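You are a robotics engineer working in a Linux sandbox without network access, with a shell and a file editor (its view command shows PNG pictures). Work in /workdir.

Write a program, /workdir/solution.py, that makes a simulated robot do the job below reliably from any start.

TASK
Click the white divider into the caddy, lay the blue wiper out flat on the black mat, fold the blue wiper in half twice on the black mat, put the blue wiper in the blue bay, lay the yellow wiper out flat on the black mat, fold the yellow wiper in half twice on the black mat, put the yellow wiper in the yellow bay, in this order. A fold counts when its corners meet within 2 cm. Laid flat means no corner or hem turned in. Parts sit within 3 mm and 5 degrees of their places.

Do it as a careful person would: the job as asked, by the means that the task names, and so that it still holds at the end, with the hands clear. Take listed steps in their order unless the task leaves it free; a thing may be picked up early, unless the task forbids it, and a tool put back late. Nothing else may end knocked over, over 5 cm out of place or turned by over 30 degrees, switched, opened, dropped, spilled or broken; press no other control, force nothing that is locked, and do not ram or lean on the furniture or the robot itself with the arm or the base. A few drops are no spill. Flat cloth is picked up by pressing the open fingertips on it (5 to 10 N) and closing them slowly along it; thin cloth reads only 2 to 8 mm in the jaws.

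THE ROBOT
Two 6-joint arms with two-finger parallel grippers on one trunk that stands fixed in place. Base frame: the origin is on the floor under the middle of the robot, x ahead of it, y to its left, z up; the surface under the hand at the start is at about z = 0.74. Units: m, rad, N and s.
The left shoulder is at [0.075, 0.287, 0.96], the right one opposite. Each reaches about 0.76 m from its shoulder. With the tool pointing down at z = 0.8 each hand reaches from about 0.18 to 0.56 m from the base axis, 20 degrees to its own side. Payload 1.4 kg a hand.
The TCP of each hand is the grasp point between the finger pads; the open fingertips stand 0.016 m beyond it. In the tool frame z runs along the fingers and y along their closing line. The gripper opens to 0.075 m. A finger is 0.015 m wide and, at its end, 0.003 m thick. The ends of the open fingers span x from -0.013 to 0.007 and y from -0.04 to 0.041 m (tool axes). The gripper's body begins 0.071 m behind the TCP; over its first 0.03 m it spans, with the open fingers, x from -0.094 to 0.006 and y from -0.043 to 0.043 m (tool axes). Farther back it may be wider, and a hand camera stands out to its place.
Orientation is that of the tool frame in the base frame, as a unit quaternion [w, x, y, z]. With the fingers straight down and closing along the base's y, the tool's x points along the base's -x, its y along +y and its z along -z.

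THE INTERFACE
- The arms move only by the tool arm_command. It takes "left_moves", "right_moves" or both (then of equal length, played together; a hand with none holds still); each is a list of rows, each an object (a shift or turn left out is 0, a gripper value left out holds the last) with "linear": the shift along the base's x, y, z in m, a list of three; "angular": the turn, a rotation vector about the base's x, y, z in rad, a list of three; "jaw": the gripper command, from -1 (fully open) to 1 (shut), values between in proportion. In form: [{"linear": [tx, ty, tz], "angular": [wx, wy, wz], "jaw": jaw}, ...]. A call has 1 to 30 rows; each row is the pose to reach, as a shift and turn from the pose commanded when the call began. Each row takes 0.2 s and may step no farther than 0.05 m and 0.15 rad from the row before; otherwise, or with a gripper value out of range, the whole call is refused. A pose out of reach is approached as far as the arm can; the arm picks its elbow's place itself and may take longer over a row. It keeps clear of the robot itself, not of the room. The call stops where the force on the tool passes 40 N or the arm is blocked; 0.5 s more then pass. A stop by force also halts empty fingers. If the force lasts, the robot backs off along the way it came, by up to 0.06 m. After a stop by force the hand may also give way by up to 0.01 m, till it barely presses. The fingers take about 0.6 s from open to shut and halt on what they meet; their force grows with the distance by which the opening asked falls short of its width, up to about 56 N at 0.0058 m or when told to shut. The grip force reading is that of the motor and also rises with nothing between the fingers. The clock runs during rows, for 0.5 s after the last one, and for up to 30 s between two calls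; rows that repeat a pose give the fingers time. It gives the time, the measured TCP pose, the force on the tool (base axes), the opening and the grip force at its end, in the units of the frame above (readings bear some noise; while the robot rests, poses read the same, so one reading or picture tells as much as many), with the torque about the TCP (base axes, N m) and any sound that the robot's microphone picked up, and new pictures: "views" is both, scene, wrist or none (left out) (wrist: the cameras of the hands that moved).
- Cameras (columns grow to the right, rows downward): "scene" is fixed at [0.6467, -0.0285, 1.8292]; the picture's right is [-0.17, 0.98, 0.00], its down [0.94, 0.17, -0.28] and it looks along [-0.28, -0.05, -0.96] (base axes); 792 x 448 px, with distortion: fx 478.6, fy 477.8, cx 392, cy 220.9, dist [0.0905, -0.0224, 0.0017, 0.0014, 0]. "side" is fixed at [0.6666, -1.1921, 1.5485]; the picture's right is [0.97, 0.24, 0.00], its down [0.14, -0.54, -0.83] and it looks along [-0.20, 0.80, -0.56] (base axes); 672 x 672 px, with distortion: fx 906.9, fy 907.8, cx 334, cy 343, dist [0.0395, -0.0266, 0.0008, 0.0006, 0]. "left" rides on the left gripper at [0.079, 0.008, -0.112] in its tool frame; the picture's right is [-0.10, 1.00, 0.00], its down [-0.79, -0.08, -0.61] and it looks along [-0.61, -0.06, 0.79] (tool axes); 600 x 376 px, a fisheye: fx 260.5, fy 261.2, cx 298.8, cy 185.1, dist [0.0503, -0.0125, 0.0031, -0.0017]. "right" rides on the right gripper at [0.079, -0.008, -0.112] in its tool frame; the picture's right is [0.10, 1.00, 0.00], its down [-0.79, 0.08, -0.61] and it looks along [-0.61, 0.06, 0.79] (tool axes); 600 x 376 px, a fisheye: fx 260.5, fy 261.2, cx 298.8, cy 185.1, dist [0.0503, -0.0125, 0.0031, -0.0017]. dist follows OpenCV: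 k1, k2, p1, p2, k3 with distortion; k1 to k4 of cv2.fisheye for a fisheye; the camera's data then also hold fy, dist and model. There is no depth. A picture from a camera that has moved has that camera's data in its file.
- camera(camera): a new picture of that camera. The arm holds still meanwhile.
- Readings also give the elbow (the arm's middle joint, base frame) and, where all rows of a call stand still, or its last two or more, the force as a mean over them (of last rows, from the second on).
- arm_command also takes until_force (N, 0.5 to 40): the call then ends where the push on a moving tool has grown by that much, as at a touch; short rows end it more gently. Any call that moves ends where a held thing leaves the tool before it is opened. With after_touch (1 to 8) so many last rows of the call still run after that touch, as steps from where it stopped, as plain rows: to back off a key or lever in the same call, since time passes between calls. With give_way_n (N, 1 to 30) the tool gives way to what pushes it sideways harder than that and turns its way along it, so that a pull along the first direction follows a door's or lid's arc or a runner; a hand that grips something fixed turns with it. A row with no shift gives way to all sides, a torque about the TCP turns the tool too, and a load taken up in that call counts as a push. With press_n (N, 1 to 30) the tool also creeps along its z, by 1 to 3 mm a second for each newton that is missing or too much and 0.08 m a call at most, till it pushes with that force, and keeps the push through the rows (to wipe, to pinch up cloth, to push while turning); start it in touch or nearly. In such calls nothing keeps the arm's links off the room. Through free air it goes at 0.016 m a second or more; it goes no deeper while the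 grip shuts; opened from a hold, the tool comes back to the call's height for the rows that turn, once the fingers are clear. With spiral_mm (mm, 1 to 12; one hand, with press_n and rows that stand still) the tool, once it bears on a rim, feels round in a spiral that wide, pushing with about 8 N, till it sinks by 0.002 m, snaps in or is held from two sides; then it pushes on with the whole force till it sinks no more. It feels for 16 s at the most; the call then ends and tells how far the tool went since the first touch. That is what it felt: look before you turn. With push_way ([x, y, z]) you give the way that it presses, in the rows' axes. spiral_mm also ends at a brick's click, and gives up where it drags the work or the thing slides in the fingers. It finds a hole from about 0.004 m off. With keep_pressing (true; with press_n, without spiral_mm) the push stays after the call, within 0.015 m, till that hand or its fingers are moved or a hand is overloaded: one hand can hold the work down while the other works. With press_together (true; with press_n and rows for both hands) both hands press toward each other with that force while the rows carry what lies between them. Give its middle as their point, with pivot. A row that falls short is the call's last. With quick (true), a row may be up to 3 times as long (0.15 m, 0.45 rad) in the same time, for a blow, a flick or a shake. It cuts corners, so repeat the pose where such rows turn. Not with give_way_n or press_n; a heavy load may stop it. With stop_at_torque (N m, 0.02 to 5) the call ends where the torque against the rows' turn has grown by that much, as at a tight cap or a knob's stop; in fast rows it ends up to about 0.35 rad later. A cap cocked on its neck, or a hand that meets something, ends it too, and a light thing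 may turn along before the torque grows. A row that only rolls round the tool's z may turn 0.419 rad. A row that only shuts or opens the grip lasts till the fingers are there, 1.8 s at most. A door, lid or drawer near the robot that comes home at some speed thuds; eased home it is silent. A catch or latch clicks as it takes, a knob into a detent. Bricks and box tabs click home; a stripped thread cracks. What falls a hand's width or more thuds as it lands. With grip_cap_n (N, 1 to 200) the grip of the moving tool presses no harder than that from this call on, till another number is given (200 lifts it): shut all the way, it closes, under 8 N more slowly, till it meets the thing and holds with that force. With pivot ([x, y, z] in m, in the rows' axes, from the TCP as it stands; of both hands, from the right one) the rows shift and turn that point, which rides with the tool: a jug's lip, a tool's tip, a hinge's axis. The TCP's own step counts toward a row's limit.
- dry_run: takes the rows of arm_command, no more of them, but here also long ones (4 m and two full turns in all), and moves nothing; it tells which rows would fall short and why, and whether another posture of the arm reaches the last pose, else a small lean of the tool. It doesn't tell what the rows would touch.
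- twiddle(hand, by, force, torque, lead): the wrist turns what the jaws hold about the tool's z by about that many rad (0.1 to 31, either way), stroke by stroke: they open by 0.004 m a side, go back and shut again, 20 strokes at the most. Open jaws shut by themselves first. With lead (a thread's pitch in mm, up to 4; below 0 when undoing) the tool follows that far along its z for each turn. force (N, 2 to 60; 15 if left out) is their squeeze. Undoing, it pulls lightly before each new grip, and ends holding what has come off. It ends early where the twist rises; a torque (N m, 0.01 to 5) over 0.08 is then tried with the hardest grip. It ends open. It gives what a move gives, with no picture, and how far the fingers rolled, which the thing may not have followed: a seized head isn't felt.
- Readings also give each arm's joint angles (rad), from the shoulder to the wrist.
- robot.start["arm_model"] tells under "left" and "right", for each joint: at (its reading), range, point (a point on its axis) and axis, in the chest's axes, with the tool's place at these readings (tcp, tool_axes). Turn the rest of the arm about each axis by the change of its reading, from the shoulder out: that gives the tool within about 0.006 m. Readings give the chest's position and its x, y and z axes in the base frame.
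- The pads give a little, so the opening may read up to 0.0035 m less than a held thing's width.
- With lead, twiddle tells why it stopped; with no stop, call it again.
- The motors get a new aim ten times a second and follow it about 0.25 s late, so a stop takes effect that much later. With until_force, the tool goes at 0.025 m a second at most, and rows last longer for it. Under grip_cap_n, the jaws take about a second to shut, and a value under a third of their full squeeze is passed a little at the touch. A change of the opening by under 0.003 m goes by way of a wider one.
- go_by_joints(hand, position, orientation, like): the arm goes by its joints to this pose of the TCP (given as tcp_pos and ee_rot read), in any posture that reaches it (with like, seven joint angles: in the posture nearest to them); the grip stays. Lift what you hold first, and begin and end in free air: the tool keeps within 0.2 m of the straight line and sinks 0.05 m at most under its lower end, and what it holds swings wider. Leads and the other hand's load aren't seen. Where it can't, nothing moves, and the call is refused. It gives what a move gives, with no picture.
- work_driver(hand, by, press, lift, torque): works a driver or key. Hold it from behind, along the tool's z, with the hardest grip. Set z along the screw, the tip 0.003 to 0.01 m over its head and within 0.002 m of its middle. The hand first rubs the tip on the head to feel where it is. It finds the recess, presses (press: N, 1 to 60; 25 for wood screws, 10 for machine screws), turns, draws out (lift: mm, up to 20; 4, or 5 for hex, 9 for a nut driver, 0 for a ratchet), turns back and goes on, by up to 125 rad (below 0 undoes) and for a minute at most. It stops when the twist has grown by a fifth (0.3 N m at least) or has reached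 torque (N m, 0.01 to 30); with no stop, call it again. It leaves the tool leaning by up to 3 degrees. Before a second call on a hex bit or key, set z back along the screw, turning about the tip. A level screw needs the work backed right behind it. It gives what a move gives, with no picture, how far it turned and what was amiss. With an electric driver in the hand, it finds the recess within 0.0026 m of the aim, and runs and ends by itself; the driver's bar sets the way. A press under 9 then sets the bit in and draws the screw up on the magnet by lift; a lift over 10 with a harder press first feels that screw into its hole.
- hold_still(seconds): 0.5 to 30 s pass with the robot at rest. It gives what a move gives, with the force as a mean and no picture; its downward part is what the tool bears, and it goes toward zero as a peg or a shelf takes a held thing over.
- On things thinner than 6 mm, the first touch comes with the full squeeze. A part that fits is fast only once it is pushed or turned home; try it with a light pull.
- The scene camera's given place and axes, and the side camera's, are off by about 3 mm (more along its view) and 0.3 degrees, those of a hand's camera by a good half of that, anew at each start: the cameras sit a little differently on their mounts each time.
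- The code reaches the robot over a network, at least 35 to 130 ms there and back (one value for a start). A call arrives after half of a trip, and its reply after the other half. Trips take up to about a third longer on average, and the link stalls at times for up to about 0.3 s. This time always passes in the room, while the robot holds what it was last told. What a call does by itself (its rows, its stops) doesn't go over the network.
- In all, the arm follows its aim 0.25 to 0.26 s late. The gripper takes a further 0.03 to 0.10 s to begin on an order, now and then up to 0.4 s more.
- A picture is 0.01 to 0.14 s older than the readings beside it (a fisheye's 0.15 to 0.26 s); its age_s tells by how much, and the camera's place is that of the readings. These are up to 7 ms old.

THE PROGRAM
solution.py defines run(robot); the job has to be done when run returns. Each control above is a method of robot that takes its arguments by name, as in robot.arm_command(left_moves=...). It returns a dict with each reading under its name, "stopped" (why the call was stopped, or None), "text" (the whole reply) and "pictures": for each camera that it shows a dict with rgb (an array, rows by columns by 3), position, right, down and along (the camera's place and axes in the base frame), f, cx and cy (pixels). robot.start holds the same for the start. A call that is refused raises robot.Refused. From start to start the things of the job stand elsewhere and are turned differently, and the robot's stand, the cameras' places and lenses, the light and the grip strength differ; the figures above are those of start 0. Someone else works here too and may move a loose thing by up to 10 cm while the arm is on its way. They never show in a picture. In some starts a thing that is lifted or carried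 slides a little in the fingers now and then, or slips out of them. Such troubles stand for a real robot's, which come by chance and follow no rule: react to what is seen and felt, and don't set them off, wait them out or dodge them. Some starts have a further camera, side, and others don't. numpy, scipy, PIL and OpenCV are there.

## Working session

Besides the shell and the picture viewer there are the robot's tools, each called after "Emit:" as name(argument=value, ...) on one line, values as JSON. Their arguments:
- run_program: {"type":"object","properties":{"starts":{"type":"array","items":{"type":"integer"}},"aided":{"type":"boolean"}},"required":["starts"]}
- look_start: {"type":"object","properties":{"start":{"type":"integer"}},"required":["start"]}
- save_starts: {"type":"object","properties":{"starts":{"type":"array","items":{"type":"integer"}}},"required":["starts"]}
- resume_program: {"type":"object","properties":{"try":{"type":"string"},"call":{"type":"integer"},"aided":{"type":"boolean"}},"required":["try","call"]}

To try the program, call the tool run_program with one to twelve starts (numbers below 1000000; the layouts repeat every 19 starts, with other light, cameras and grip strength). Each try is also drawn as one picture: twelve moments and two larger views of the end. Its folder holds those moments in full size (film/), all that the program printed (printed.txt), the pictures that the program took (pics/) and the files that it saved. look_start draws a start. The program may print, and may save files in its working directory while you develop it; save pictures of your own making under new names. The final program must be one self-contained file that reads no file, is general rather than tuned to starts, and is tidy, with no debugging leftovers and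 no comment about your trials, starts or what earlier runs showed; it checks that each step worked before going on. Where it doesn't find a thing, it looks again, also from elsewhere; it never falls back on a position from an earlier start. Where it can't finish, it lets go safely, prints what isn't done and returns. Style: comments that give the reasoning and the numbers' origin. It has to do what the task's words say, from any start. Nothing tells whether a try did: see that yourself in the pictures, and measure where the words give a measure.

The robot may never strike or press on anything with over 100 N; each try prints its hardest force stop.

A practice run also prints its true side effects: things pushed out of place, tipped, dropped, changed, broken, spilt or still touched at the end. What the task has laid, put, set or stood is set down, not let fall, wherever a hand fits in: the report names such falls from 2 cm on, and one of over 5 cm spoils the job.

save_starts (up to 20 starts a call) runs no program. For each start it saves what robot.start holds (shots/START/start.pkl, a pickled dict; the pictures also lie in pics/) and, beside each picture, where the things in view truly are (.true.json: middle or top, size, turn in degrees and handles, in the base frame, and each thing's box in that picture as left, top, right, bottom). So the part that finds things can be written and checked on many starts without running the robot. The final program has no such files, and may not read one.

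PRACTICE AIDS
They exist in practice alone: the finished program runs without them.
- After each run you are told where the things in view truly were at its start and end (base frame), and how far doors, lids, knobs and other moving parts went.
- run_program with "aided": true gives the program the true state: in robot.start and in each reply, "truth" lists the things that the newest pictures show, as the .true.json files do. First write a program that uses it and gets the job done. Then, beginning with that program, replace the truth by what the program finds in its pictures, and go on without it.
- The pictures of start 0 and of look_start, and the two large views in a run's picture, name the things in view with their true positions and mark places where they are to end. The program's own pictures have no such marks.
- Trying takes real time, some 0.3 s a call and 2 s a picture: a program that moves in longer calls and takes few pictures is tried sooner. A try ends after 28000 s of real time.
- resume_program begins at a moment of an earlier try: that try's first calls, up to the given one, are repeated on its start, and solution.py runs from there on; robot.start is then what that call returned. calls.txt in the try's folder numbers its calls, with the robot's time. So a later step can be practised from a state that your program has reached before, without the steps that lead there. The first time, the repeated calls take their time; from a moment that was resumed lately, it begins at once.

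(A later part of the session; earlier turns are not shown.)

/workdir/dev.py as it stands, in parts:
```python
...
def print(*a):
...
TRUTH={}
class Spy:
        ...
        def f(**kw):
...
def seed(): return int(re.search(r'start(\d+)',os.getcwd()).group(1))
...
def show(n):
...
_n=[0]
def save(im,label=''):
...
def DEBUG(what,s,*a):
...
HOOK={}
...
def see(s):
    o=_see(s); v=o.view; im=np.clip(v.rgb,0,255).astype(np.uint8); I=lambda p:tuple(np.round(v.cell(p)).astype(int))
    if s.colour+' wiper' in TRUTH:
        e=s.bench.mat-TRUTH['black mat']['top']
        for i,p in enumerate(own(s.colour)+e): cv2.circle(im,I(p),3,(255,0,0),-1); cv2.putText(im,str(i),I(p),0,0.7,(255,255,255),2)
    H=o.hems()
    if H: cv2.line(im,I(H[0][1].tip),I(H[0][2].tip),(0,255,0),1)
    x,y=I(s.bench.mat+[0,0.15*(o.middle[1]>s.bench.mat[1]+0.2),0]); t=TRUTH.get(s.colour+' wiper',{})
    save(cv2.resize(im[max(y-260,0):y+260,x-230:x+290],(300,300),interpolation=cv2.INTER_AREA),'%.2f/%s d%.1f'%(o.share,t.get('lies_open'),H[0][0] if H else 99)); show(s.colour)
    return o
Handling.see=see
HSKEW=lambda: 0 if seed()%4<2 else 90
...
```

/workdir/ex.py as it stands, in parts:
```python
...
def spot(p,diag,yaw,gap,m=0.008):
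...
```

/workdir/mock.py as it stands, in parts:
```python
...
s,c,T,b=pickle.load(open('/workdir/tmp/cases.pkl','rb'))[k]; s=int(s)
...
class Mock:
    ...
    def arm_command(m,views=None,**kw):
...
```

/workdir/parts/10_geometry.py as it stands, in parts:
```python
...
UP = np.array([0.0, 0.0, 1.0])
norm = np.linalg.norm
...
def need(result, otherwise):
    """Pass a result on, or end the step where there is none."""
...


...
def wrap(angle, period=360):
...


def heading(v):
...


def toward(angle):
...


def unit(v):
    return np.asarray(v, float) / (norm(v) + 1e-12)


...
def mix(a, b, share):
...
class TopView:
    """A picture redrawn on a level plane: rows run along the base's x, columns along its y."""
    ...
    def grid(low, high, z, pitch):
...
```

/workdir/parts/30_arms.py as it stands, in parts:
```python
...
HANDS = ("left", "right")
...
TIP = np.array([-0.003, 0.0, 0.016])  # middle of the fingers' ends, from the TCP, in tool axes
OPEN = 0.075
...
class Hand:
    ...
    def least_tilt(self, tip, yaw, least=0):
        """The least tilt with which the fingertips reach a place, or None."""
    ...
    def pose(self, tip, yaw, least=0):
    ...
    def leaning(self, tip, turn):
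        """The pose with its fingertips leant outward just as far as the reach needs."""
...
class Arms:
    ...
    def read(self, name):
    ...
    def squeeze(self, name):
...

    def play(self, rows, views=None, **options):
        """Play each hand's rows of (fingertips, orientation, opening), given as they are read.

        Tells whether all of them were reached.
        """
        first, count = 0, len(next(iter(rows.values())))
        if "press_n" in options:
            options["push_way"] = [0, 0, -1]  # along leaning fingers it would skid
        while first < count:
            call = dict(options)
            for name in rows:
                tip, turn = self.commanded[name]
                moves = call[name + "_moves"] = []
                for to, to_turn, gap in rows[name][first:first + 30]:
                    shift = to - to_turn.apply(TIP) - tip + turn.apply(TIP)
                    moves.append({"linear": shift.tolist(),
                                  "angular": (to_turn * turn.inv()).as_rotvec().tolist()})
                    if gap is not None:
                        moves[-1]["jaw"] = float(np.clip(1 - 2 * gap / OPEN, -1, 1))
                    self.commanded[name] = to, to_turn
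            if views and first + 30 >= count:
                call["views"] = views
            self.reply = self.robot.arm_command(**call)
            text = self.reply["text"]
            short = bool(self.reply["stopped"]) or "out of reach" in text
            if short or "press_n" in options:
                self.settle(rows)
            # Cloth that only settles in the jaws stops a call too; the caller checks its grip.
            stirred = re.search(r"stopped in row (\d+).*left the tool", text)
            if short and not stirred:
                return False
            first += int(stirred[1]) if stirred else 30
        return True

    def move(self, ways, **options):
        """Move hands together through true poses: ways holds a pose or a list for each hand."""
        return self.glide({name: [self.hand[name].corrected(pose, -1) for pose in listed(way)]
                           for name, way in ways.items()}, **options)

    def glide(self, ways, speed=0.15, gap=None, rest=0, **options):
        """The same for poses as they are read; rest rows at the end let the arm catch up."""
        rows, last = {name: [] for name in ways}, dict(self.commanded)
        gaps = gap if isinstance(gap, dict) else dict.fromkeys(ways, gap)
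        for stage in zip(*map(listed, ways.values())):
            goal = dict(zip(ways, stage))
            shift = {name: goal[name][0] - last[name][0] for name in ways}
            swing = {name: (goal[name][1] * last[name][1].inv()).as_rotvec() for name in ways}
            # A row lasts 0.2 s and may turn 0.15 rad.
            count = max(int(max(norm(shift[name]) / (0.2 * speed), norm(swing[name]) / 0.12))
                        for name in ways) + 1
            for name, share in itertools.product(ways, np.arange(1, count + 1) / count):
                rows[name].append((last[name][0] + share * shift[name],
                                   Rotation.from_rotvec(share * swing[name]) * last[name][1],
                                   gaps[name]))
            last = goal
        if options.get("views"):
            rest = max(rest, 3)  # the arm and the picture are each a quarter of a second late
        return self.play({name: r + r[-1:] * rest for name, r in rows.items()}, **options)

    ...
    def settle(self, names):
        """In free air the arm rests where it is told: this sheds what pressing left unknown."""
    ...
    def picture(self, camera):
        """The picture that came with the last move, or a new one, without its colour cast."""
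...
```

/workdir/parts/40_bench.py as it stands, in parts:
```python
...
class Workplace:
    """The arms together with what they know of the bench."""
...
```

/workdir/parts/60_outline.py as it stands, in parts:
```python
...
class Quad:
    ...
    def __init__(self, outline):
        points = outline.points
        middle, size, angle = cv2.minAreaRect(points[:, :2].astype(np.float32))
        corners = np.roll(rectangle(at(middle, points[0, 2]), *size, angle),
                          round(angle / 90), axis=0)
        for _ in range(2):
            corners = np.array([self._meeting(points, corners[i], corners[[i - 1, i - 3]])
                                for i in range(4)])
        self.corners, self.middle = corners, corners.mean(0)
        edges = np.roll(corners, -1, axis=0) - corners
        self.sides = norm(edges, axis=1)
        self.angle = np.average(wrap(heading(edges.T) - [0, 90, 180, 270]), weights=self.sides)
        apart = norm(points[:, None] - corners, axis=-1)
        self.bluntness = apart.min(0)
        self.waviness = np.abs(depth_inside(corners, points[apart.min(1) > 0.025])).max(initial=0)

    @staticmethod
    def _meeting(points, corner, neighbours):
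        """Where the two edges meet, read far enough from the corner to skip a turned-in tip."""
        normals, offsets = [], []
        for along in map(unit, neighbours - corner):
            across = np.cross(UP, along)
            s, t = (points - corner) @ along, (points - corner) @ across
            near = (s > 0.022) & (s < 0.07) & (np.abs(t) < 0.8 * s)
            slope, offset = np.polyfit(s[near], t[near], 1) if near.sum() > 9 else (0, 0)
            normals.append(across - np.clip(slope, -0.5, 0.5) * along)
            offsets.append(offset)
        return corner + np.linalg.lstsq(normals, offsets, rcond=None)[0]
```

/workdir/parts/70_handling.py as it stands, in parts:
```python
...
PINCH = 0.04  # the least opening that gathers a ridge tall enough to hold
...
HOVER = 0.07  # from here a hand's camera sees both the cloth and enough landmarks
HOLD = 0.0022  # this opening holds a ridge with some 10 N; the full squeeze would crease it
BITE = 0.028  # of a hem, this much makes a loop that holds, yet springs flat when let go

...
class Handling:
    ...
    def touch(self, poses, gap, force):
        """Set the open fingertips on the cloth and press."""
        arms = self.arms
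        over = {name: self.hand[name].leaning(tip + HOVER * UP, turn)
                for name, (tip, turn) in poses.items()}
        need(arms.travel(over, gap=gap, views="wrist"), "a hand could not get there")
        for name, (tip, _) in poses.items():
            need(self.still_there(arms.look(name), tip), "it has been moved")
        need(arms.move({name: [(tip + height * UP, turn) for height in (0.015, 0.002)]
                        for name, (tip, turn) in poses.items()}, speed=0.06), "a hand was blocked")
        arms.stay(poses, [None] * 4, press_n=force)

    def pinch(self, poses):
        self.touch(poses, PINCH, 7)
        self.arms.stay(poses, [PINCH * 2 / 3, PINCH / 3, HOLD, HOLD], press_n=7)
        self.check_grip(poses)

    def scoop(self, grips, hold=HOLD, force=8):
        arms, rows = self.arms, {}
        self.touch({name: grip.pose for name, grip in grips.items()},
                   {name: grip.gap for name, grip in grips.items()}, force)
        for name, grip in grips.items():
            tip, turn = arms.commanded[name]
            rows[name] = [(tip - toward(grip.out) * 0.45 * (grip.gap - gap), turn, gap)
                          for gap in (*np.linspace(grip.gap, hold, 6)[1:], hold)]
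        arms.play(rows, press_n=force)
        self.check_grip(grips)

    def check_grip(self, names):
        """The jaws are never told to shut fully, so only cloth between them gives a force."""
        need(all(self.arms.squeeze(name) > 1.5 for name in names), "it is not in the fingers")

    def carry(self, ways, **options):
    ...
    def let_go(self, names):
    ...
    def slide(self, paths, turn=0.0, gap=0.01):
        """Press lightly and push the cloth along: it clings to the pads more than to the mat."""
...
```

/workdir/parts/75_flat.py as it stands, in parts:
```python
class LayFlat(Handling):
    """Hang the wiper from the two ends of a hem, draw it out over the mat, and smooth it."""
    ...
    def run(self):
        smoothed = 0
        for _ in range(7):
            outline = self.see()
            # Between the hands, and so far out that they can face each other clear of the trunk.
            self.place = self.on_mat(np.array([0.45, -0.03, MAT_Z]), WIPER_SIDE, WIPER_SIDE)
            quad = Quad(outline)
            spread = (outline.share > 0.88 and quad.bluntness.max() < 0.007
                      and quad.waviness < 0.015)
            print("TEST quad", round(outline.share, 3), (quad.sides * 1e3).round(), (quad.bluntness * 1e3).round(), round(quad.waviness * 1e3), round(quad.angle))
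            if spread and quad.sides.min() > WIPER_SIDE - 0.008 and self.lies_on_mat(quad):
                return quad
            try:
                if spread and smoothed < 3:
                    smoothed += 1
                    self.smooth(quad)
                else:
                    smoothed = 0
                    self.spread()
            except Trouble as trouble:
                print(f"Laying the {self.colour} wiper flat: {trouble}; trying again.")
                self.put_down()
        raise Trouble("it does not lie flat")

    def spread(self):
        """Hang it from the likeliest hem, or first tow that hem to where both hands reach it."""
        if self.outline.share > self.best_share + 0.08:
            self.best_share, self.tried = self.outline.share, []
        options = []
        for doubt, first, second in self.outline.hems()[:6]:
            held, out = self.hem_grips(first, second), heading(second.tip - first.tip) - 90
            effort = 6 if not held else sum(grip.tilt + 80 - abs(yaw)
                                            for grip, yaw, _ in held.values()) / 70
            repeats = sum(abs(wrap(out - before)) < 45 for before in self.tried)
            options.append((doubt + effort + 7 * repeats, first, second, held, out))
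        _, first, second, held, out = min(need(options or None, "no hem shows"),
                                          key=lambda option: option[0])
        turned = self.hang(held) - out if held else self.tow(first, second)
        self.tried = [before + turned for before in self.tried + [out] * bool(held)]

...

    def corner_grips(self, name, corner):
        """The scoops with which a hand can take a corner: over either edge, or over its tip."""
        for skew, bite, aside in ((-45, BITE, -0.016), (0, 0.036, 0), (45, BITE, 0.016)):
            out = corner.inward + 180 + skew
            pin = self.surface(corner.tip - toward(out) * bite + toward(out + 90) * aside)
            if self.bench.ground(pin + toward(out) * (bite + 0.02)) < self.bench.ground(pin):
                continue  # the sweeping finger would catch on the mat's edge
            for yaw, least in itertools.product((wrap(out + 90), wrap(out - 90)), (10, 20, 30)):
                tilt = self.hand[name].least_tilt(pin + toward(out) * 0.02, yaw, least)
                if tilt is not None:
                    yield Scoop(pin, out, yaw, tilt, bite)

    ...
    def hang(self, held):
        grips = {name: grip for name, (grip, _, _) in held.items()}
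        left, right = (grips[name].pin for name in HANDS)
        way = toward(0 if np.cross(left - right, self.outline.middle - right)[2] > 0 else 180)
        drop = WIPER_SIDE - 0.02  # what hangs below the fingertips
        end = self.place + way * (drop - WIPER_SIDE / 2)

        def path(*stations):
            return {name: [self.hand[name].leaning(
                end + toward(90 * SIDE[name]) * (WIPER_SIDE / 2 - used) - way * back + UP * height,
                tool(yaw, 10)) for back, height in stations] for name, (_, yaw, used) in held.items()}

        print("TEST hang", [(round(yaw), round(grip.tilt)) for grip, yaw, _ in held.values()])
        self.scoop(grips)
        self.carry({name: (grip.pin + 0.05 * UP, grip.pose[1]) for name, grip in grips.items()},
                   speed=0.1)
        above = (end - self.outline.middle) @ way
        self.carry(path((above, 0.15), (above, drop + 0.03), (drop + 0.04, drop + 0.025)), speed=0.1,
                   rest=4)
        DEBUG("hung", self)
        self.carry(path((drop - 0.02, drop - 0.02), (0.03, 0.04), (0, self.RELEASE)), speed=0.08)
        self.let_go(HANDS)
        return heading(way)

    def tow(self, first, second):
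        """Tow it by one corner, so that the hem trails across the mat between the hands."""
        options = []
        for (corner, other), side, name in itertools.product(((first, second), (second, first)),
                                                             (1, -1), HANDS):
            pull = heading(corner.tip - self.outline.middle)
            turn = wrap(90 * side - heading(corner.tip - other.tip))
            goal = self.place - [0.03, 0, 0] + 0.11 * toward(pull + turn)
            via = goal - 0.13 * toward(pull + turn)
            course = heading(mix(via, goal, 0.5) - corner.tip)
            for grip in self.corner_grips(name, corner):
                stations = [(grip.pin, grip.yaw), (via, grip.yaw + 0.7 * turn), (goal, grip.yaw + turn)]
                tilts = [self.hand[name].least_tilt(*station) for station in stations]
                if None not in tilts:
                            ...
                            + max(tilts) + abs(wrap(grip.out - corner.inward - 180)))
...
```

```bash
cd /workdir && python3 - <<'E'
p='parts/30_arms.py'; s=open(p).read()
a=s.index("    def play("); b=s.index("    def move(")
s=s[:a]+'''    def play(self, rows, views=None, **options):
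        """Play each hand's rows of (fingertips, orientation, opening), given as they are read.

        Tells whether all of them were reached.
        """
        if "press_n" in options:
            options["push_way"] = [0, 0, -1]  # along leaning fingers it would skid
        while all(rows.values()):
            call = dict(options)
            for name in rows:
                tip, turn = self.commanded[name]
                moves = call[name + "_moves"] = []
                for to, to_turn, gap in rows[name][:30]:
                    shift = to - to_turn.apply(TIP) - tip + turn.apply(TIP)
                    moves.append({"linear": shift.tolist(),
                                  "angular": (to_turn * turn.inv()).as_rotvec().tolist()})
                    if gap is not None:
                        moves[-1]["jaw"] = float(np.clip(1 - 2 * gap / OPEN, -1, 1))
                    self.commanded[name] = to, to_turn
                if views and len(rows[name]) <= 30:
                    call["views"] = views
            self.reply = self.robot.arm_command(**call)
            text = self.reply["text"]
            short = bool(self.reply["stopped"]) or "out of reach" in text
            if short or "press_n" in options:
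                self.settle(rows)
            # Cloth that only settles in the jaws stops a call too; the caller checks its grip.
            stirred = re.search(r"stopped in row (\\d+).*left the tool", text)
            if short and not stirred:
                return False
            rows = {name: r[int(stirred[1]) if stirred else 30:] for name, r in rows.items()}
            if stirred and all(rows.values()):  # the arm was behind its rows when it stopped
                bridge = self.rows_through({name: r[0][:2] for name, r in rows.items()}, 0.2, None)
                rows = {name: bridge[name][:-1] + rows[name] for name in rows}
        return True

    def rows_through(self, ways, speed, gap):
        rows, last = {name: [] for name in ways}, dict(self.commanded)
        gaps = gap if isinstance(gap, dict) else dict.fromkeys(ways, gap)
        for stage in zip(*map(listed, ways.values())):
            goal = dict(zip(ways, stage))
            shift = {name: goal[name][0] - last[name][0] for name in ways}
            swing = {name: (goal[name][1] * last[name][1].inv()).as_rotvec() for name in ways}
            # A row lasts 0.2 s and may turn 0.15 rad.
            count = max(int(max(norm(shift[name]) / (0.2 * speed), norm(swing[name]) / 0.12))
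                        for name in ways) + 1
            for name, share in itertools.product(ways, np.arange(1, count + 1) / count):
                rows[name].append((last[name][0] + share * shift[name],
                                   Rotation.from_rotvec(share * swing[name]) * last[name][1],
                                   gaps[name]))
            last = goal
        return rows

'''+s[b:]
a=s.index("        rows, last = {name: [] for name in ways}",s.index("    def glide(")); b=s.index('        if options.get("views"):')
s=s[:a]+"        rows = self.rows_through(ways, speed, gap)\n"+s[b:]
open(p,'w').write(s)

p='parts/70_handling.py'; s=open(p).read()
s=s.replace('''HOLD = 0.0022  # this opening holds a ridge with some 10 N; the full squeeze would crease it
''','').replace("[PINCH * 2 / 3, PINCH / 3, HOLD, HOLD]","[PINCH * 2 / 3, PINCH / 3, 0, 0]").replace("hold=HOLD,","hold=0.0,")
s=s.replace('''        """The jaws are never told to shut fully, so only cloth between them gives a force."""
        need(all(self.arms.squeeze(name) > 1.5 for name in names), "it is not in the fingers")''','''        """Shut on a ridge of cloth the jaws read 2 mm, and under 0.5 mm on nothing."""
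        need(all(self.arms.gap(name) > 0.0008 and self.arms.squeeze(name) > 1.5 for name in names),
             "it is not in the fingers")''')
s=s.replace('''        need(arms.move({name: [(tip + height * UP, turn) for height in (0.015, 0.002)]
                        for name, (tip, turn) in poses.items()}, speed=0.06), "a hand was blocked")''','''        down = {name: [self.hand[name].leaning(tip + height * UP, turn) for height in (0.015, 0.002)]
                for name, (tip, turn) in poses.items()}
        need(arms.move(down, speed=0.06), "a hand was blocked")''')
s=s.replace('''        for name, grip in grips.items():
            tip, turn = arms.commanded[name]''','''        DEBUG("pressed", self, grips)
        for name, grip in grips.items():
            tip, turn = arms.commanded[name]''').replace('''        arms.play(rows, press_n=force)
''','''        arms.play(rows, press_n=force)
        DEBUG("scooped", self, grips)
''')
s=s.rstrip('\n')+'''

    def turn(self, middle, goal, spots, angle):
        """Slide the whole wiper round by angle and its middle to goal, with a hand on each spot."""
        self.slide({name: [mix(middle, goal, share) + spun(spot - middle, share * angle)
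                           for share in np.linspace(0, 1, 7)] for name, spot in zip(HANDS, spots)},
                   angle, gap=0.03)


'''
open(p,'w').write(s)
p='parts/10_geometry.py'; s=open(p).read()
s=s.replace('''def unit(v):''','''def spun(v, angle):
    return Rotation.from_euler("z", angle, degrees=True).apply(v)


def unit(v):''')
open(p,'w').write(s)

p='parts/75_flat.py'; s=open(p).read()
s=s.replace("pin + toward(out) * 0.02, yaw, least)","pin + toward(out) * 0.033, yaw, least)").replace("np.array([0.45, -0.03, MAT_Z])","np.array([0.435, -0.03, MAT_Z])")
s=s.replace("(drop + 0.04, drop + 0.025)","(drop + 0.04, drop + 0.012)").replace("path((drop - 0.02, drop - 0.02)","path((drop - 0.02, drop - 0.016)")
s=s.replace('''        turned = self.hang(held) - out if held else self.tow(first, second)
''','''        if held:
            turned = self.hang(held) - out
        elif norm(self.outline.middle - self.place) < 0.1 and abs(wrap(out, 180)) > 30:
            turned = self.swivel(-wrap(out, 180))
        else:
            turned = self.tow(first, second)
''')
s=s[:s.index("    def tow(")]+'''    def swivel(self, angle):
        """Turn it where it lies, pressing at the two ends of a line through its middle."""
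        outline = self.outline
        inner = outline.view.points[outline.depth > 0.6 * min(outline.depth.max(), 0.04)]
        spots = [inner[norm(inner - outline.middle - side * 0.1 * toward(90 - angle / 2),
                            axis=1).argmin()] for side in (1, -1)]
        print("TEST swivel", round(angle))
        self.turn(outline.middle, self.place, spots, angle)
        return angle

    def tow(self, first, second):
        """Tow it by one corner, so that the hem trails across the mat between the hands."""
        options, middle = [], self.outline.middle
        goals = TopView.grid(self.place - 0.15, self.place + 0.151, MAT_Z, 0.03).reshape(-1, 3)
        for (corner, other), name in itertools.product(((first, second), (second, first)), HANDS):
            # The middle follows like a trailer, whose angle to the course dies away on a tractrix.
            pull, length = heading(corner.tip - middle), norm(corner.tip - middle) + 0.03
            askew = wrap(heading((goals - corner.tip).T) - pull)
            turns = askew - 2 * np.degrees(np.arctan(np.tan(np.radians(askew / 2)) * np.exp(
                -norm(goals - corner.tip, axis=1) / length)))
            ends = goals - [length * toward(pull + turn) for turn in turns]
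            costs = (np.abs(wrap(heading(corner.tip - other.tip) + turns - 90, 180))
                     + 500 * norm(ends - self.place, axis=1) + 2 * np.maximum(np.abs(askew) - 60, 0))
            for grip in self.corner_grips(name, corner, (10,)):
                for i in np.argsort(costs)[:25]:
                    tilt = self.hand[name].least_tilt(goals[i], grip.yaw + turns[i])
                    if tilt is not None:
                        skew = abs(wrap(grip.out - corner.inward - 180))
                        options.append((costs[i] + grip.tilt + (tilt + skew) / 2, name, grip,
                                        goals[i], turns[i]))
                        break
        _, name, grip, goal, turn = min(need(options or None, "no corner is within reach"),
                                        key=lambda option: option[0])
        print("TEST tow", name, round(grip.yaw), round(grip.tilt), goal[:2], round(turn))
        self.scoop({name: grip})
        self.carry({name: [self.hand[name].pose(mix(grip.pin, goal, share ** 2) + 0.02 * UP,
                                                grip.yaw + share * turn)
                           for share in np.linspace(0, 1, 4)]}, speed=0.1)
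        self.let_go([name])
        return turn


'''
s=s.replace("def corner_grips(self, name, corner):","def corner_grips(self, name, corner, tilts=(10, 20, 30)):").replace("wrap(out - 90)), (10, 20, 30)):","wrap(out - 90)), tilts):")
s=s.replace("quad.bluntness.max() < 0.007","quad.bluntness.max() < 0.024")
open(p,'w').write(s)
p='parts/60_outline.py'; s=open(p).read()
s=s.replace('''        self.bluntness = apart.min(0)
''','''        self.bluntness = np.array([self._tip_width(points, self.angle + 90 * i - 135)
                                   for i in range(4)])
''').replace('''    @staticmethod
    def _meeting(''','''    @staticmethod
    def _tip_width(points, out):
        """The outline's width 5 mm short of its end: 15 mm with blur, twice that if turned in."""
        reach = points @ toward(out)
        return np.ptp(points[reach > reach.max() - 0.005] @ toward(out + 90))

    @staticmethod
    def _meeting(''')
open(p,'w').write(s)

s=open('dev.py').read()
s=s.replace("; show(s.colour)\n    return o","; show(s.colour)\n    pickle.dump((o.points,o.share,dict(TRUTH),s.colour,s.bench.mat),open('o%03d.pkl'%_n[0],'wb'))\n    return o")
s+='''
_pp={}
def _pressed(s,G): _pp.update({h:s.arms.picture(h) for h in G})
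def _scooped(s,G):
    for h in G:
        if s.arms.gap(h)<0.0008 or s.arms.squeeze(h)<1.5: save(np.hstack([c['rgb'][70:230,230:370] for c in(_pp[h],s.arms.picture(h))]),'%s %d %d'%(h,G[h].yaw,G[h].tilt))
HOOK.update(pressed=_pressed,scooped=_scooped)
'''
open('dev.py','w').write(s)
E
cat > solution.py <<'E'
import sys; sys.path.insert(0,'/workdir')
from dev import *
@guard
def run(robot):
    w=Workplace(robot); f=LayFlat(w,'blue' if seed()<57 else 'yellow'); f.run(); print('TE'+'ST FLAT')
E
for k in 0 1 3 4 5; do N=14 T=20 python3 mock.py $k | grep -E "tow|Error"; done; sed -i 's/seed()<57/seed()>37 and seed()<57/' solution.py;  for k in 0 1 3 6 16; do N=14 T=20 python3 mock.py $k | grep -E "TEST [ths]|Error"; done
```

```text
TEST tow left -76 10 [ 0.445 -0.215] 35
TEST tow left -76 10 [ 0.445 -0.215] 35
  File "/workdir/parts/75_flat.py", line 156, in tow
AssertionError: ENOUGH
TEST tow left -65 10 [ 0.505 -0.135] 30
TEST tow left -65 10 [ 0.505 -0.135] 30
  File "/workdir/parts/75_flat.py", line 156, in tow
AssertionError: ENOUGH
TEST tow left -76 10 [ 0.435 -0.225] 16
TEST tow left -76 10 [ 0.435 -0.225] 16
  File "/workdir/parts/75_flat.py", line 156, in tow
AssertionError: ENOUGH
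TEST tow left -73 10 [ 0.435 -0.205] 39
TEST tow left -73 10 [ 0.435 -0.205] 39
  File "/workdir/parts/75_flat.py", line 156, in tow
AssertionError: ENOUGH
TEST tow left -39 10 [ 0.435 -0.195] 11
TEST tow left -39 10 [ 0.435 -0.195] 11
  File "/workdir/parts/75_flat.py", line 156, in tow
AssertionError: ENOUGH
TEST tow left -110 10 [ 0.375 -0.18 ] 81
AssertionError: ENOUGH
TEST tow left 101 10 [ 0.355 -0.135] 92
AssertionError: ENOUGH
TEST tow right 27 38 [ 0.495 -0.255] -60
TEST tow right 27 38 [ 0.495 -0.255] -60
AssertionError: ENOUGH
TEST tow left 81 22 [ 0.435 -0.13 ] -72
TEST tow left 81 22 [ 0.435 -0.13 ] -72
AssertionError: ENOUGH
TEST tow left 18 28 [ 0.495 -0.18 ] -58
TEST tow left 18 28 [ 0.495 -0.18 ] -58
AssertionError: ENOUGH/workdir/parts/10_geometry.py:96: RuntimeWarning: overflow encountered in cast
  pixels = pixels.astype(np.float32)
```

Emit:
run_program(starts=[38,40,41,42,43,51,57,58,60,63,73,75], aided=true)

```text
start 38: the program ran to its end; ended at 236 s after 83 calls; force stops 0; side effects: none; picture: runs/068_start38/film.png
truly, at the start (base frame, m): white divider middle [0.473, -0.329, 0.771], turned -3.0 degrees; blue wiper middle [0.311, 0.233, 0.759], its own corners [[0.251, 0.325, 0.741], [0.273, 0.221, 0.741], [0.31, 0.146, 0.741], [0.39, 0.306, 0.743]], 31% lying open; black mat top [0.47, -0.09, 0.743], turned -90.0 degrees; blue bay top [0.356, -0.46, 0.744], turned -90.0 degrees; yellow wiper middle [0.608, 0.206, 0.757], its own corners [[0.574, 0.253, 0.741], [0.655, 0.202, 0.741], [0.692, 0.13, 0.741], [0.486, 0.208, 0.741]], 33% lying open; yellow bay top [0.544, -0.46, 0.744], turned -90.0 degrees; wiper caddy middle [0.45, -0.46, 0.758], turned -90.0 degrees
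truly, at the end (base frame, m): white divider middle [0.473, -0.329, 0.771], turned -3.0 degrees; blue wiper middle [0.423, -0.075, 0.745], its own corners [[0.289, 0.069, 0.756], [0.284, -0.205, 0.744], [0.56, -0.217, 0.751], [0.55, 0.06, 0.745]], 94% lying open; black mat top [0.47, -0.09, 0.743], turned -90.0 degrees; blue bay top [0.356, -0.46, 0.744], turned -90.0 degrees; yellow wiper middle [0.608, 0.206, 0.757], its own corners [[0.574, 0.253, 0.741], [0.655, 0.202, 0.741], [0.692, 0.13, 0.741], [0.486, 0.208, 0.741]], 33% lying open; yellow bay top [0.544, -0.46, 0.744], turned -90.0 degrees; wiper caddy middle [0.45, -0.46, 0.758], turned -90.0 degrees
EXC

start 40: the program ran to its end; ended at 113 s after 40 calls; force stops 0; side effects: none; picture: runs/068_start40/film.png
truly, at the start (base frame, m): white divider middle [0.424, -0.333, 0.771], turned 2.0 degrees; blue wiper middle [0.321, 0.248, 0.762], its own corners [[0.276, 0.338, 0.741], [0.282, 0.236, 0.741], [0.331, 0.142, 0.741], [0.39, 0.315, 0.743]], 30% lying open; black mat top [0.47, -0.09, 0.743], turned -90.0 degrees; blue bay top [0.356, -0.46, 0.744], turned -90.0 degrees; yellow wiper middle [0.576, 0.195, 0.758], its own corners [[0.566, 0.26, 0.741], [0.625, 0.181, 0.741], [0.621, 0.081, 0.744], [0.458, 0.233, 0.741]], 33% lying open; yellow bay top [0.544, -0.46, 0.744], turned -90.0 degrees; wiper caddy middle [0.45, -0.46, 0.758], turned -90.0 degrees
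truly, at the end (base frame, m): white divider middle [0.424, -0.333, 0.771], turned 2.0 degrees; blue wiper middle [0.427, -0.099, 0.745], its own corners [[0.29, 0.05, 0.746], [0.284, -0.234, 0.744], [0.567, -0.242, 0.751], [0.557, 0.026, 0.745]], 95% lying open; black mat top [0.47, -0.09, 0.743], turned -90.0 degrees; blue bay top [0.356, -0.46, 0.744], turned -90.0 degrees; yellow wiper middle [0.576, 0.195, 0.758], its own corners [[0.566, 0.26, 0.741], [0.625, 0.181, 0.741], [0.621, 0.081, 0.744], [0.458, 0.233, 0.741]], 33% lying open; yellow bay top [0.544, -0.46, 0.744], turned -90.0 degrees; wiper caddy middle [0.45, -0.46, 0.758], turned -90.0 degrees; folded blue t-shirt middle [0.452, 0.801, 0.769], turned -89.0 degrees; folded blue t-shirt middle [0.46, 0.792, 0.749], turned -91.0 degrees

start 41: the program ran to its end; ended at 178 s after 60 calls; force stops 0; side effects: none; picture: runs/068_start41/film.png
truly, at the start (base frame, m): white divider middle [0.37, -0.37, 0.771], turned 0.0 degrees; blue wiper middle [0.247, 0.204, 0.76], its own corners [[0.194, 0.272, 0.741], [0.202, 0.175, 0.741], [0.285, 0.087, 0.741], [0.32, 0.271, 0.743]], 30% lying open; black mat top [0.42, -0.14, 0.743], turned -90.0 degrees; blue bay top [0.306, -0.51, 0.744], turned -90.0 degrees; yellow wiper middle [0.544, 0.17, 0.757], its own corners [[0.505, 0.233, 0.741], [0.6, 0.185, 0.741], [0.614, 0.068, 0.748], [0.411, 0.177, 0.741]], 36% lying open; yellow bay top [0.494, -0.51, 0.744], turned -90.0 degrees; wiper caddy middle [0.4, -0.51, 0.758], turned -90.0 degrees
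truly, at the end (base frame, m): white divider middle [0.37, -0.37, 0.771], turned 0.0 degrees; blue wiper middle [0.426, -0.155, 0.745], its own corners [[0.304, -0.003, 0.744], [0.31, -0.285, 0.745], [0.55, -0.305, 0.744], [0.581, -0.026, 0.75]], 93% lying open; black mat top [0.42, -0.14, 0.743], turned -90.0 degrees; blue bay top [0.306, -0.51, 0.744], turned -90.0 degrees; yellow wiper middle [0.541, 0.164, 0.757], its own corners [[0.505, 0.233, 0.741], [0.6, 0.185, 0.741], [0.606, 0.046, 0.744], [0.417, 0.152, 0.741]], 37% lying open; yellow bay top [0.494, -0.51, 0.744], turned -90.0 degrees; wiper caddy middle [0.4, -0.51, 0.758], turned -90.0 degrees
EXC

start 42: the program ran to its end; ended at 81 s after 26 calls; force stops 0; side effects: none; picture: runs/068_start42/film.png
truly, at the start (base frame, m): white divider middle [0.428, -0.382, 0.771], turned -3.0 degrees; blue wiper middle [0.319, 0.212, 0.76], its own corners [[0.259, 0.302, 0.741], [0.279, 0.21, 0.741], [0.308, 0.121, 0.741], [0.396, 0.278, 0.743]], 29% lying open; black mat top [0.47, -0.14, 0.743], turned -90.0 degrees; blue bay top [0.356, -0.51, 0.744], turned -90.0 degrees; yellow wiper middle [0.588, 0.162, 0.758], its own corners [[0.612, 0.222, 0.743], [0.636, 0.136, 0.741], [0.6, 0.046, 0.745], [0.488, 0.24, 0.741]], 32% lying open; yellow bay top [0.544, -0.51, 0.744], turned -90.0 degrees; wiper caddy middle [0.45, -0.51, 0.758], turned -90.0 degrees
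truly, at the end (base frame, m): white divider middle [0.428, -0.382, 0.771], turned -3.0 degrees; blue wiper middle [0.439, -0.133, 0.745], its own corners [[0.295, 0.012, 0.744], [0.303, -0.268, 0.744], [0.579, -0.267, 0.744], [0.569, -0.001, 0.744]], 97% lying open; black mat top [0.47, -0.14, 0.743], turned -90.0 degrees; blue bay top [0.356, -0.51, 0.744], turned -90.0 degrees; yellow wiper middle [0.588, 0.162, 0.758], its own corners [[0.612, 0.222, 0.743], [0.636, 0.136, 0.741], [0.6, 0.046, 0.745], [0.488, 0.24, 0.741]], 32% lying open; yellow bay top [0.544, -0.51, 0.744], turned -90.0 degrees; wiper caddy middle [0.45, -0.51, 0.758], turned -90.0 degrees; folded blue t-shirt middle [0.452, 0.751, 0.769], turned -89.0 degrees; folded blue t-shirt middle [0.46, 0.742, 0.749], turned -91.0 degrees

start 43: the program ran to its end; ended at 127 s after 49 calls; force stops 0; side effects: none; picture: runs/068_start43/film.png
truly, at the start (base frame, m): white divider middle [0.347, -0.28, 0.771], turned 1.0 degrees; blue wiper middle [0.259, 0.297, 0.759], its own corners [[0.196, 0.389, 0.741], [0.236, 0.291, 0.741], [0.297, 0.195, 0.741], [0.31, 0.388, 0.743]], 31% lying open; black mat top [0.42, -0.04, 0.743], turned -90.0 degrees; blue bay top [0.306, -0.41, 0.744], turned -90.0 degrees; yellow wiper middle [0.544, 0.201, 0.758], its own corners [[0.528, 0.255, 0.746], [0.593, 0.209, 0.741], [0.62, 0.108, 0.745], [0.427, 0.216, 0.741]], 33% lying open; yellow bay top [0.494, -0.41, 0.744], turned -90.0 degrees; wiper caddy middle [0.4, -0.41, 0.758], turned -90.0 degrees
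truly, at the end (base frame, m): white divider middle [0.347, -0.28, 0.771], turned 1.0 degrees; blue wiper middle [0.445, -0.074, 0.745], its own corners [[0.301, 0.071, 0.744], [0.307, -0.214, 0.744], [0.585, -0.213, 0.751], [0.583, 0.067, 0.744]], 98% lying open; black mat top [0.42, -0.04, 0.743], turned -90.0 degrees; blue bay top [0.306, -0.41, 0.744], turned -90.0 degrees; yellow wiper middle [0.544, 0.201, 0.758], its own corners [[0.528, 0.255, 0.746], [0.593, 0.209, 0.741], [0.62, 0.108, 0.745], [0.426, 0.215, 0.741]], 32% lying open; yellow bay top [0.494, -0.41, 0.744], turned -90.0 degrees; wiper caddy middle [0.4, -0.41, 0.758], turned -90.0 degrees; folded blue t-shirt middle [0.402, 0.851, 0.769], turned -89.0 degrees; folded blue t-shirt middle [0.41, 0.842, 0.749], turned -91.0 degrees

start 51: the program ran to its end; ended at 150 s after 57 calls; force stops 0; side effects: none; picture: runs/068_start51/film.png
truly, at the start (base frame, m): white divider middle [0.445, -0.379, 0.771], turned -2.0 degrees; blue wiper middle [0.338, 0.187, 0.762], its own corners [[0.276, 0.274, 0.741], [0.312, 0.191, 0.741], [0.335, 0.076, 0.744], [0.413, 0.261, 0.743]], 30% lying open; black mat top [0.47, -0.14, 0.743], turned -90.0 degrees; blue bay top [0.356, -0.51, 0.744], turned -90.0 degrees; yellow wiper middle [0.592, 0.119, 0.759], its own corners [[0.548, 0.188, 0.741], [0.638, 0.135, 0.741], [0.677, 0.041, 0.744], [0.482, 0.132, 0.741]], 33% lying open; yellow bay top [0.544, -0.51, 0.744], turned -90.0 degrees; wiper caddy middle [0.45, -0.51, 0.758], turned -90.0 degrees
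truly, at the end (base frame, m): white divider middle [0.445, -0.379, 0.771], turned -2.0 degrees; blue wiper middle [0.421, -0.176, 0.744], its own corners [[0.271, -0.037, 0.744], [0.304, -0.305, 0.744], [0.564, -0.315, 0.744], [0.546, -0.041, 0.746]], 98% lying open; black mat top [0.47, -0.14, 0.743], turned -90.0 degrees; blue bay top [0.356, -0.51, 0.744], turned -90.0 degrees; yellow wiper middle [0.592, 0.119, 0.759], its own corners [[0.548, 0.188, 0.741], [0.638, 0.135, 0.741], [0.677, 0.041, 0.744], [0.482, 0.132, 0.741]], 33% lying open; yellow bay top [0.544, -0.51, 0.744], turned -90.0 degrees; wiper caddy middle [0.45, -0.51, 0.758], turned -90.0 degrees
EXC

start 57: the program ran to its end; ended at 221 s after 82 calls; force stops 0; side effects: none; picture: runs/068_start57/film.png
truly, at the start (base frame, m): white divider middle [0.473, -0.329, 0.771], turned -3.0 degrees; blue wiper middle [0.311, 0.233, 0.759], its own corners [[0.251, 0.325, 0.741], [0.273, 0.221, 0.741], [0.31, 0.146, 0.741], [0.39, 0.306, 0.743]], 31% lying open; black mat top [0.47, -0.09, 0.743], turned -90.0 degrees; blue bay top [0.356, -0.46, 0.744], turned -90.0 degrees; yellow wiper middle [0.608, 0.206, 0.757], its own corners [[0.574, 0.253, 0.741], [0.655, 0.202, 0.741], [0.692, 0.13, 0.741], [0.486, 0.208, 0.741]], 33% lying open; yellow bay top [0.544, -0.46, 0.744], turned -90.0 degrees; wiper caddy middle [0.45, -0.46, 0.758], turned -90.0 degrees
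truly, at the end (base frame, m): white divider middle [0.473, -0.329, 0.771], turned -3.0 degrees; blue wiper middle [0.311, 0.233, 0.759], its own corners [[0.251, 0.325, 0.741], [0.273, 0.221, 0.741], [0.31, 0.146, 0.741], [0.39, 0.306, 0.743]], 32% lying open; black mat top [0.47, -0.09, 0.743], turned -90.0 degrees; blue bay top [0.356, -0.46, 0.744], turned -90.0 degrees; yellow wiper middle [0.451, -0.042, 0.745], its own corners [[0.321, 0.109, 0.751], [0.594, 0.074, 0.766], [0.569, -0.194, 0.745], [0.329, -0.152, 0.744]], 97% lying open; yellow bay top [0.544, -0.46, 0.744], turned -90.0 degrees; wiper caddy middle [0.45, -0.46, 0.758], turned -90.0 degrees
EXC

start 58: the program ran to its end; ended at 173 s after 64 calls; force stops 0; side effects: none; picture: runs/068_start58/film.png
truly, at the start (base frame, m): white divider middle [0.438, -0.227, 0.771], turned 1.0 degrees; blue wiper middle [0.395, 0.321, 0.76], its own corners [[0.341, 0.409, 0.741], [0.361, 0.308, 0.741], [0.394, 0.225, 0.741], [0.461, 0.392, 0.743]], 31% lying open; black mat top [0.52, 0.01, 0.743], turned -90.0 degrees; blue bay top [0.406, -0.36, 0.744], turned -90.0 degrees; yellow wiper middle [0.654, 0.312, 0.756], its own corners [[0.636, 0.361, 0.741], [0.703, 0.306, 0.741], [0.707, 0.198, 0.75], [0.52, 0.35, 0.741]], 36% lying open; yellow bay top [0.594, -0.36, 0.744], turned -90.0 degrees; wiper caddy middle [0.5, -0.36, 0.758], turned -90.0 degrees
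truly, at the end (base frame, m): white divider middle [0.438, -0.227, 0.771], turned 1.0 degrees; blue wiper middle [0.394, 0.321, 0.76], its own corners [[0.341, 0.409, 0.741], [0.361, 0.308, 0.741], [0.393, 0.225, 0.741], [0.461, 0.392, 0.743]], 31% lying open; black mat top [0.52, 0.01, 0.743], turned -90.0 degrees; blue bay top [0.406, -0.36, 0.744], turned -90.0 degrees; yellow wiper middle [0.464, -0.023, 0.745], its own corners [[0.604, 0.108, 0.744], [0.602, -0.125, 0.752], [0.327, -0.111, 0.774], [0.326, 0.119, 0.744]], 88% lying open; yellow bay top [0.594, -0.36, 0.744], turned -90.0 degrees; wiper caddy middle [0.5, -0.36, 0.758], turned -90.0 degrees
EXC

start 60: the program ran to its end; ended at 122 s after 32 calls; force stops 0; side effects: none; picture: runs/068_start60/film.png
truly, at the start (base frame, m): white divider middle [0.37, -0.37, 0.771], turned 0.0 degrees; blue wiper middle [0.247, 0.204, 0.76], its own corners [[0.194, 0.272, 0.741], [0.202, 0.175, 0.741], [0.285, 0.087, 0.741], [0.32, 0.271, 0.743]], 30% lying open; black mat top [0.42, -0.14, 0.743], turned -90.0 degrees; blue bay top [0.306, -0.51, 0.744], turned -90.0 degrees; yellow wiper middle [0.544, 0.17, 0.757], its own corners [[0.505, 0.233, 0.741], [0.6, 0.185, 0.741], [0.614, 0.068, 0.748], [0.411, 0.177, 0.741]], 36% lying open; yellow bay top [0.494, -0.51, 0.744], turned -90.0 degrees; wiper caddy middle [0.4, -0.51, 0.758], turned -90.0 degrees
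truly, at the end (base frame, m): white divider middle [0.37, -0.37, 0.771], turned 0.0 degrees; blue wiper middle [0.247, 0.204, 0.76], its own corners [[0.194, 0.272, 0.741], [0.202, 0.175, 0.741], [0.285, 0.087, 0.741], [0.32, 0.271, 0.743]], 30% lying open; black mat top [0.42, -0.14, 0.743], turned -90.0 degrees; blue bay top [0.306, -0.51, 0.744], turned -90.0 degrees; yellow wiper middle [0.544, 0.17, 0.757], its own corners [[0.505, 0.233, 0.741], [0.6, 0.185, 0.741], [0.614, 0.068, 0.748], [0.411, 0.177, 0.741]], 36% lying open; yellow bay top [0.494, -0.51, 0.744], turned -90.0 degrees; folded blue t-shirt middle [0.402, 0.751, 0.769], turned -89.0 degrees; folded blue t-shirt middle [0.41, 0.742, 0.749], turned -91.0 degrees
EXC

start 63: the program ran to its end; ended at 89 s after 32 calls; force stops 0; side effects: none; picture: runs/068_start63/film.png
truly, at the start (base frame, m): white divider middle [0.374, -0.18, 0.771], turned 0.0 degrees; blue wiper middle [0.258, 0.406, 0.758], its own corners [[0.194, 0.498, 0.741], [0.236, 0.398, 0.741], [0.264, 0.302, 0.741], [0.332, 0.482, 0.743]], 32% lying open; black mat top [0.42, 0.06, 0.743], turned -90.0 degrees; blue bay top [0.306, -0.31, 0.744], turned -90.0 degrees; yellow wiper middle [0.522, 0.423, 0.757], its own corners [[0.493, 0.494, 0.741], [0.582, 0.436, 0.741], [0.597, 0.344, 0.741], [0.404, 0.427, 0.741]], 34% lying open; yellow bay top [0.494, -0.31, 0.744], turned -90.0 degrees; wiper caddy middle [0.4, -0.31, 0.758], turned -90.0 degrees
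truly, at the end (base frame, m): white divider middle [0.374, -0.18, 0.771], turned 0.0 degrees; blue wiper middle [0.258, 0.406, 0.758], its own corners [[0.194, 0.498, 0.741], [0.236, 0.398, 0.741], [0.264, 0.302, 0.741], [0.333, 0.481, 0.743]], 32% lying open; black mat top [0.42, 0.06, 0.743], turned -90.0 degrees; blue bay top [0.306, -0.31, 0.744], turned -90.0 degrees; yellow wiper middle [0.428, 0.026, 0.744], its own corners [[0.574, 0.168, 0.745], [0.568, -0.116, 0.744], [0.293, -0.111, 0.762], [0.289, 0.168, 0.744]], 100% lying open; yellow bay top [0.494, -0.31, 0.744], turned -90.0 degrees; wiper caddy middle [0.4, -0.31, 0.758], turned -90.0 degrees

start 73: the program ran to its end; ended at 56 s after 41 calls; force stops 0; side effects: none; picture: runs/068_start73/film.png
truly, at the start (base frame, m): white divider middle [0.431, -0.219, 0.771], turned 173.0 degrees; blue wiper middle [0.395, 0.321, 0.76], its own corners [[0.341, 0.409, 0.741], [0.361, 0.308, 0.741], [0.394, 0.225, 0.741], [0.461, 0.392, 0.743]], 31% lying open; black mat top [0.52, 0.01, 0.743], turned -90.0 degrees; blue bay top [0.406, -0.36, 0.744], turned -90.0 degrees; yellow wiper middle [0.65, 0.353, 0.756], its own corners [[0.616, 0.405, 0.741], [0.701, 0.343, 0.741], [0.724, 0.242, 0.741], [0.527, 0.358, 0.741]], 36% lying open; yellow bay top [0.594, -0.36, 0.744], turned -90.0 degrees; wiper caddy middle [0.5, -0.36, 0.758], turned -90.0 degrees
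truly, at the end (base frame, m): white divider middle [0.431, -0.219, 0.771], turned 173.0 degrees; blue wiper middle [0.395, 0.321, 0.76], its own corners [[0.341, 0.409, 0.741], [0.361, 0.308, 0.741], [0.394, 0.225, 0.741], [0.461, 0.392, 0.743]], 31% lying open; black mat top [0.52, 0.01, 0.743], turned -90.0 degrees; blue bay top [0.406, -0.36, 0.744], turned -90.0 degrees; yellow wiper middle [0.651, 0.352, 0.756], its own corners [[0.616, 0.405, 0.741], [0.701, 0.343, 0.741], [0.724, 0.242, 0.741], [0.524, 0.336, 0.741]], 36% lying open; yellow bay top [0.594, -0.36, 0.744], turned -90.0 degrees
EXC

start 75: the program ran to its end; ended at 89 s after 31 calls; force stops 0; side effects: none; picture: runs/068_start75/film.png
truly, at the start (base frame, m): white divider middle [0.493, -0.229, 0.771], turned 6.0 degrees; blue wiper middle [0.366, 0.348, 0.76], its own corners [[0.303, 0.423, 0.741], [0.339, 0.343, 0.741], [0.39, 0.238, 0.741], [0.406, 0.426, 0.742]], 29% lying open; black mat top [0.52, 0.01, 0.743], turned -90.0 degrees; blue bay top [0.406, -0.36, 0.744], turned -90.0 degrees; yellow wiper middle [0.626, 0.246, 0.76], its own corners [[0.622, 0.319, 0.741], [0.69, 0.246, 0.743], [0.684, 0.135, 0.746], [0.54, 0.278, 0.741]], 32% lying open; yellow bay top [0.594, -0.36, 0.744], turned -90.0 degrees; wiper caddy middle [0.5, -0.36, 0.758], turned -90.0 degrees
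truly, at the end (base frame, m): white divider middle [0.493, -0.229, 0.771], turned 6.0 degrees; blue wiper middle [0.366, 0.348, 0.76], its own corners [[0.303, 0.423, 0.741], [0.339, 0.343, 0.741], [0.39, 0.238, 0.741], [0.406, 0.426, 0.742]], 29% lying open; black mat top [0.52, 0.01, 0.743], turned -90.0 degrees; blue bay top [0.406, -0.36, 0.744], turned -90.0 degrees; yellow wiper middle [0.469, -0.026, 0.744], its own corners [[0.327, 0.119, 0.748], [0.614, 0.115, 0.747], [0.606, -0.166, 0.744], [0.326, -0.166, 0.751]], 100% lying open; yellow bay top [0.594, -0.36, 0.744], turned -90.0 degrees
```

```bash
cd /workdir && ./lg 068 176 'TEST (quad [01].[09]|[thsF])|Error|again|Refused:' 150 | sed 's/Laying the .* flat: //; s/; trying again.//; s/\. / /g' | tr '\n' '|' | sed 's/== /\n/g'
```

```text
16:10:40|
068_start38 83 235.5 s|tow left -72 10 [ 0.465 -0.185] 38|hang [(-90, 12), (90, 10)]|a hand could not go on|hang [(-90, 10), (90, 20)]|hang [(-90, 10), (90, 10)]|hang [(-45, 28), (90, 10)]|quad 0.994 [267 278 280 287.] [32 13 24 18.] 9 4|hang [(-90, 10), (90, 10)]|quad 1.008 [260 287 273 281.] [28 19 22 18.] 20 -5|hang [(-90, 34), (90, 10)]|
068_start40 40 112.9 s|hang [(-90, 10), (90, 10)]|a hand could not go on|hang [(-90, 20), (90, 24)]|hang [(-45, 28), (90, 10)]|quad 0.973 [286 279 277 284.] [13 12 22 14.] 7 -1|FLAT|
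068_start41 60 178.0 s|tow left -78 10 [ 0.465 -0.205] 21|hang [(-90, 10), (90, 10)]|quad 0.941 [267 290 284 282.] [15 16 15 14.] 8 3|smooth [2, 0]|quad 0.977 [272 289 285 289.] [15 17 15 13.] 8 2|smooth [2, 0]|quad 0.98 [272 291 285 289.] [16 16 15 14.] 9 1|smooth [2, 0]|quad 0.981 [274 290 287 288.] [16 16 15 13.] 9 1|hang [(-90, 10), (90, 10)]|quad 0.966 [261 292 273 288.] [14 15 15 13.] 6 -2|smooth [2, 0]|
068_start42 26 80.6 s|tow left -74 10 [ 0.435 -0.22 ] 39|hang [(-90, 20), (90, 10)]|quad 0.987 [278 287 279 283.] [17 24 24 17.] 8 1|FLAT|
068_start43 49 126.5 s|tow left -38 10 [ 0.435 -0.2  ] 12|it is not in the fingers|tow left -32 10 [ 0.465 -0.2  ] 4|it is not in the fingers|tow left -21 10 [ 0.435 -0.2  ] 2|hang [(-90, 10), (90, 10)]|quad 0.968 [281 277 276 279.] [13 12 15 15.] 13 1|smooth [2, 0]|quad 0.986 [280 282 282 282.] [13 12 13 11.] 12 0|FLAT|
068_start51 57 149.7 s|hang [(-90, 10), (90, 10)]|a hand could not go on|hang [(-90, 10), (90, 10)]|a hand could not get there|hang [(-90, 10), (90, 10)]|a hand could not get there|hang [(-90, 10), (90, 10)]|quad 0.977 [267 281 280 282.] [36 18 28 13.] 12 -2|hang [(-45, 34), (90, 10)]|quad 0.985 [274 284 279 280.] [36 18 28 13.] 9 2|hang [(0, 10), (90, 10)]|a hand was blocked|quad 0.988 [271 284 278 283.] [35 18 28 14.] 7 2|hang [(0, 10), (90, 10)]|a hand was blocked|
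068_start57 82 220.7 s|tow left -110 10 [ 0.375 -0.18 ] 80|hang [(-90, 10), (90, 10)]|tow right 61 10 [ 0.555 -0.21 ] -15|it is not in the fingers|tow right 58 10 [ 0.555 -0.21 ] -15|hang [(-90, 22), (90, 10)]|quad 0.988 [265 289 274 286.] [37 17 26 15.] 14 1|hang [(-90, 10), (90, 10)]|quad 0.979 [268 289 271 282.] [26 17 22 13.] 8 -4|hang [(-90, 38), (90, 10)]|
068_start58 64 172.8 s|tow left 12 38 [ 0.44  -0.175] -70|hang [(-90, 10), (0, 10)]|it is not in the fingers|hang [(-90, 10), (0, 10)]|smooth [3, 0]|quad 0.903 [280 253 290 259.] [12 15 13 14.] 3 -3|smooth [2, 1]|quad 0.909 [283 260 289 255.] [13 15 15 16.] 2 -2|smooth [3, 0]|quad 0.908 [281 259 289 260.] [13 15 15 16.] 4 -2|hang [(-45, 26), (45, 26)]|
068_start60 32 121.8 s|tow right 28 38 [ 0.495 -0.26 ] -61|it has been moved|tow right 28 38 [ 0.495 -0.26 ] -61|it has been moved|tow right 28 38 [ 0.495 -0.26 ] -61|it has been moved|tow right 29 38 [ 0.495 -0.26 ] -61|it has been moved|tow right 28 38 [ 0.495 -0.26 ] -61|it has been moved|tow right 28 38 [ 0.495 -0.26 ] -61|it has been moved|tow right 27 38 [ 0.495 -0.26 ] -61|it has been moved|
068_start63 32 88.6 s|tow left 80 22 [ 0.435 -0.125] -72|hang [(-90, 10), (0, 10)]|quad 0.962 [271 281 280 276.] [21 15 15 17.] 4 -2|smooth [3, 1]|quad 0.99 [280 285 284 280.] [18 16 15 18.] 4 -1|FLAT|
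068_start73 41 55.9 s|tow left 109 10 [ 0.375 -0.12 ] 84|a hand could not go on|tow left -97 10 [ 0.435 -0.18 ] 83|a hand could not get there|tow left -71 10 [ 0.405 -0.15 ] 83|a hand could not get there|tow left -84 10 [ 0.435 -0.15 ] 78|a hand could not get there|tow left -85 10 [ 0.435 -0.15 ] 77|a hand could not get there|tow left -89 10 [ 0.435 -0.18 ] 79|a hand could not get there|tow left -94 10 [ 0.435 -0.18 ] 81|a hand could not get there|
068_start75 31 88.8 s|tow left -87 10 [ 0.41  -0.145] 62|hang [(-90, 10), (45, 24)]|quad 0.991 [274 281 282 283.] [15 17 15 15.] 7 0|smooth [2, 0]|quad 1.006 [284 284 286 285.] [14 15 15 14.] 5 -1|FLAT|
```

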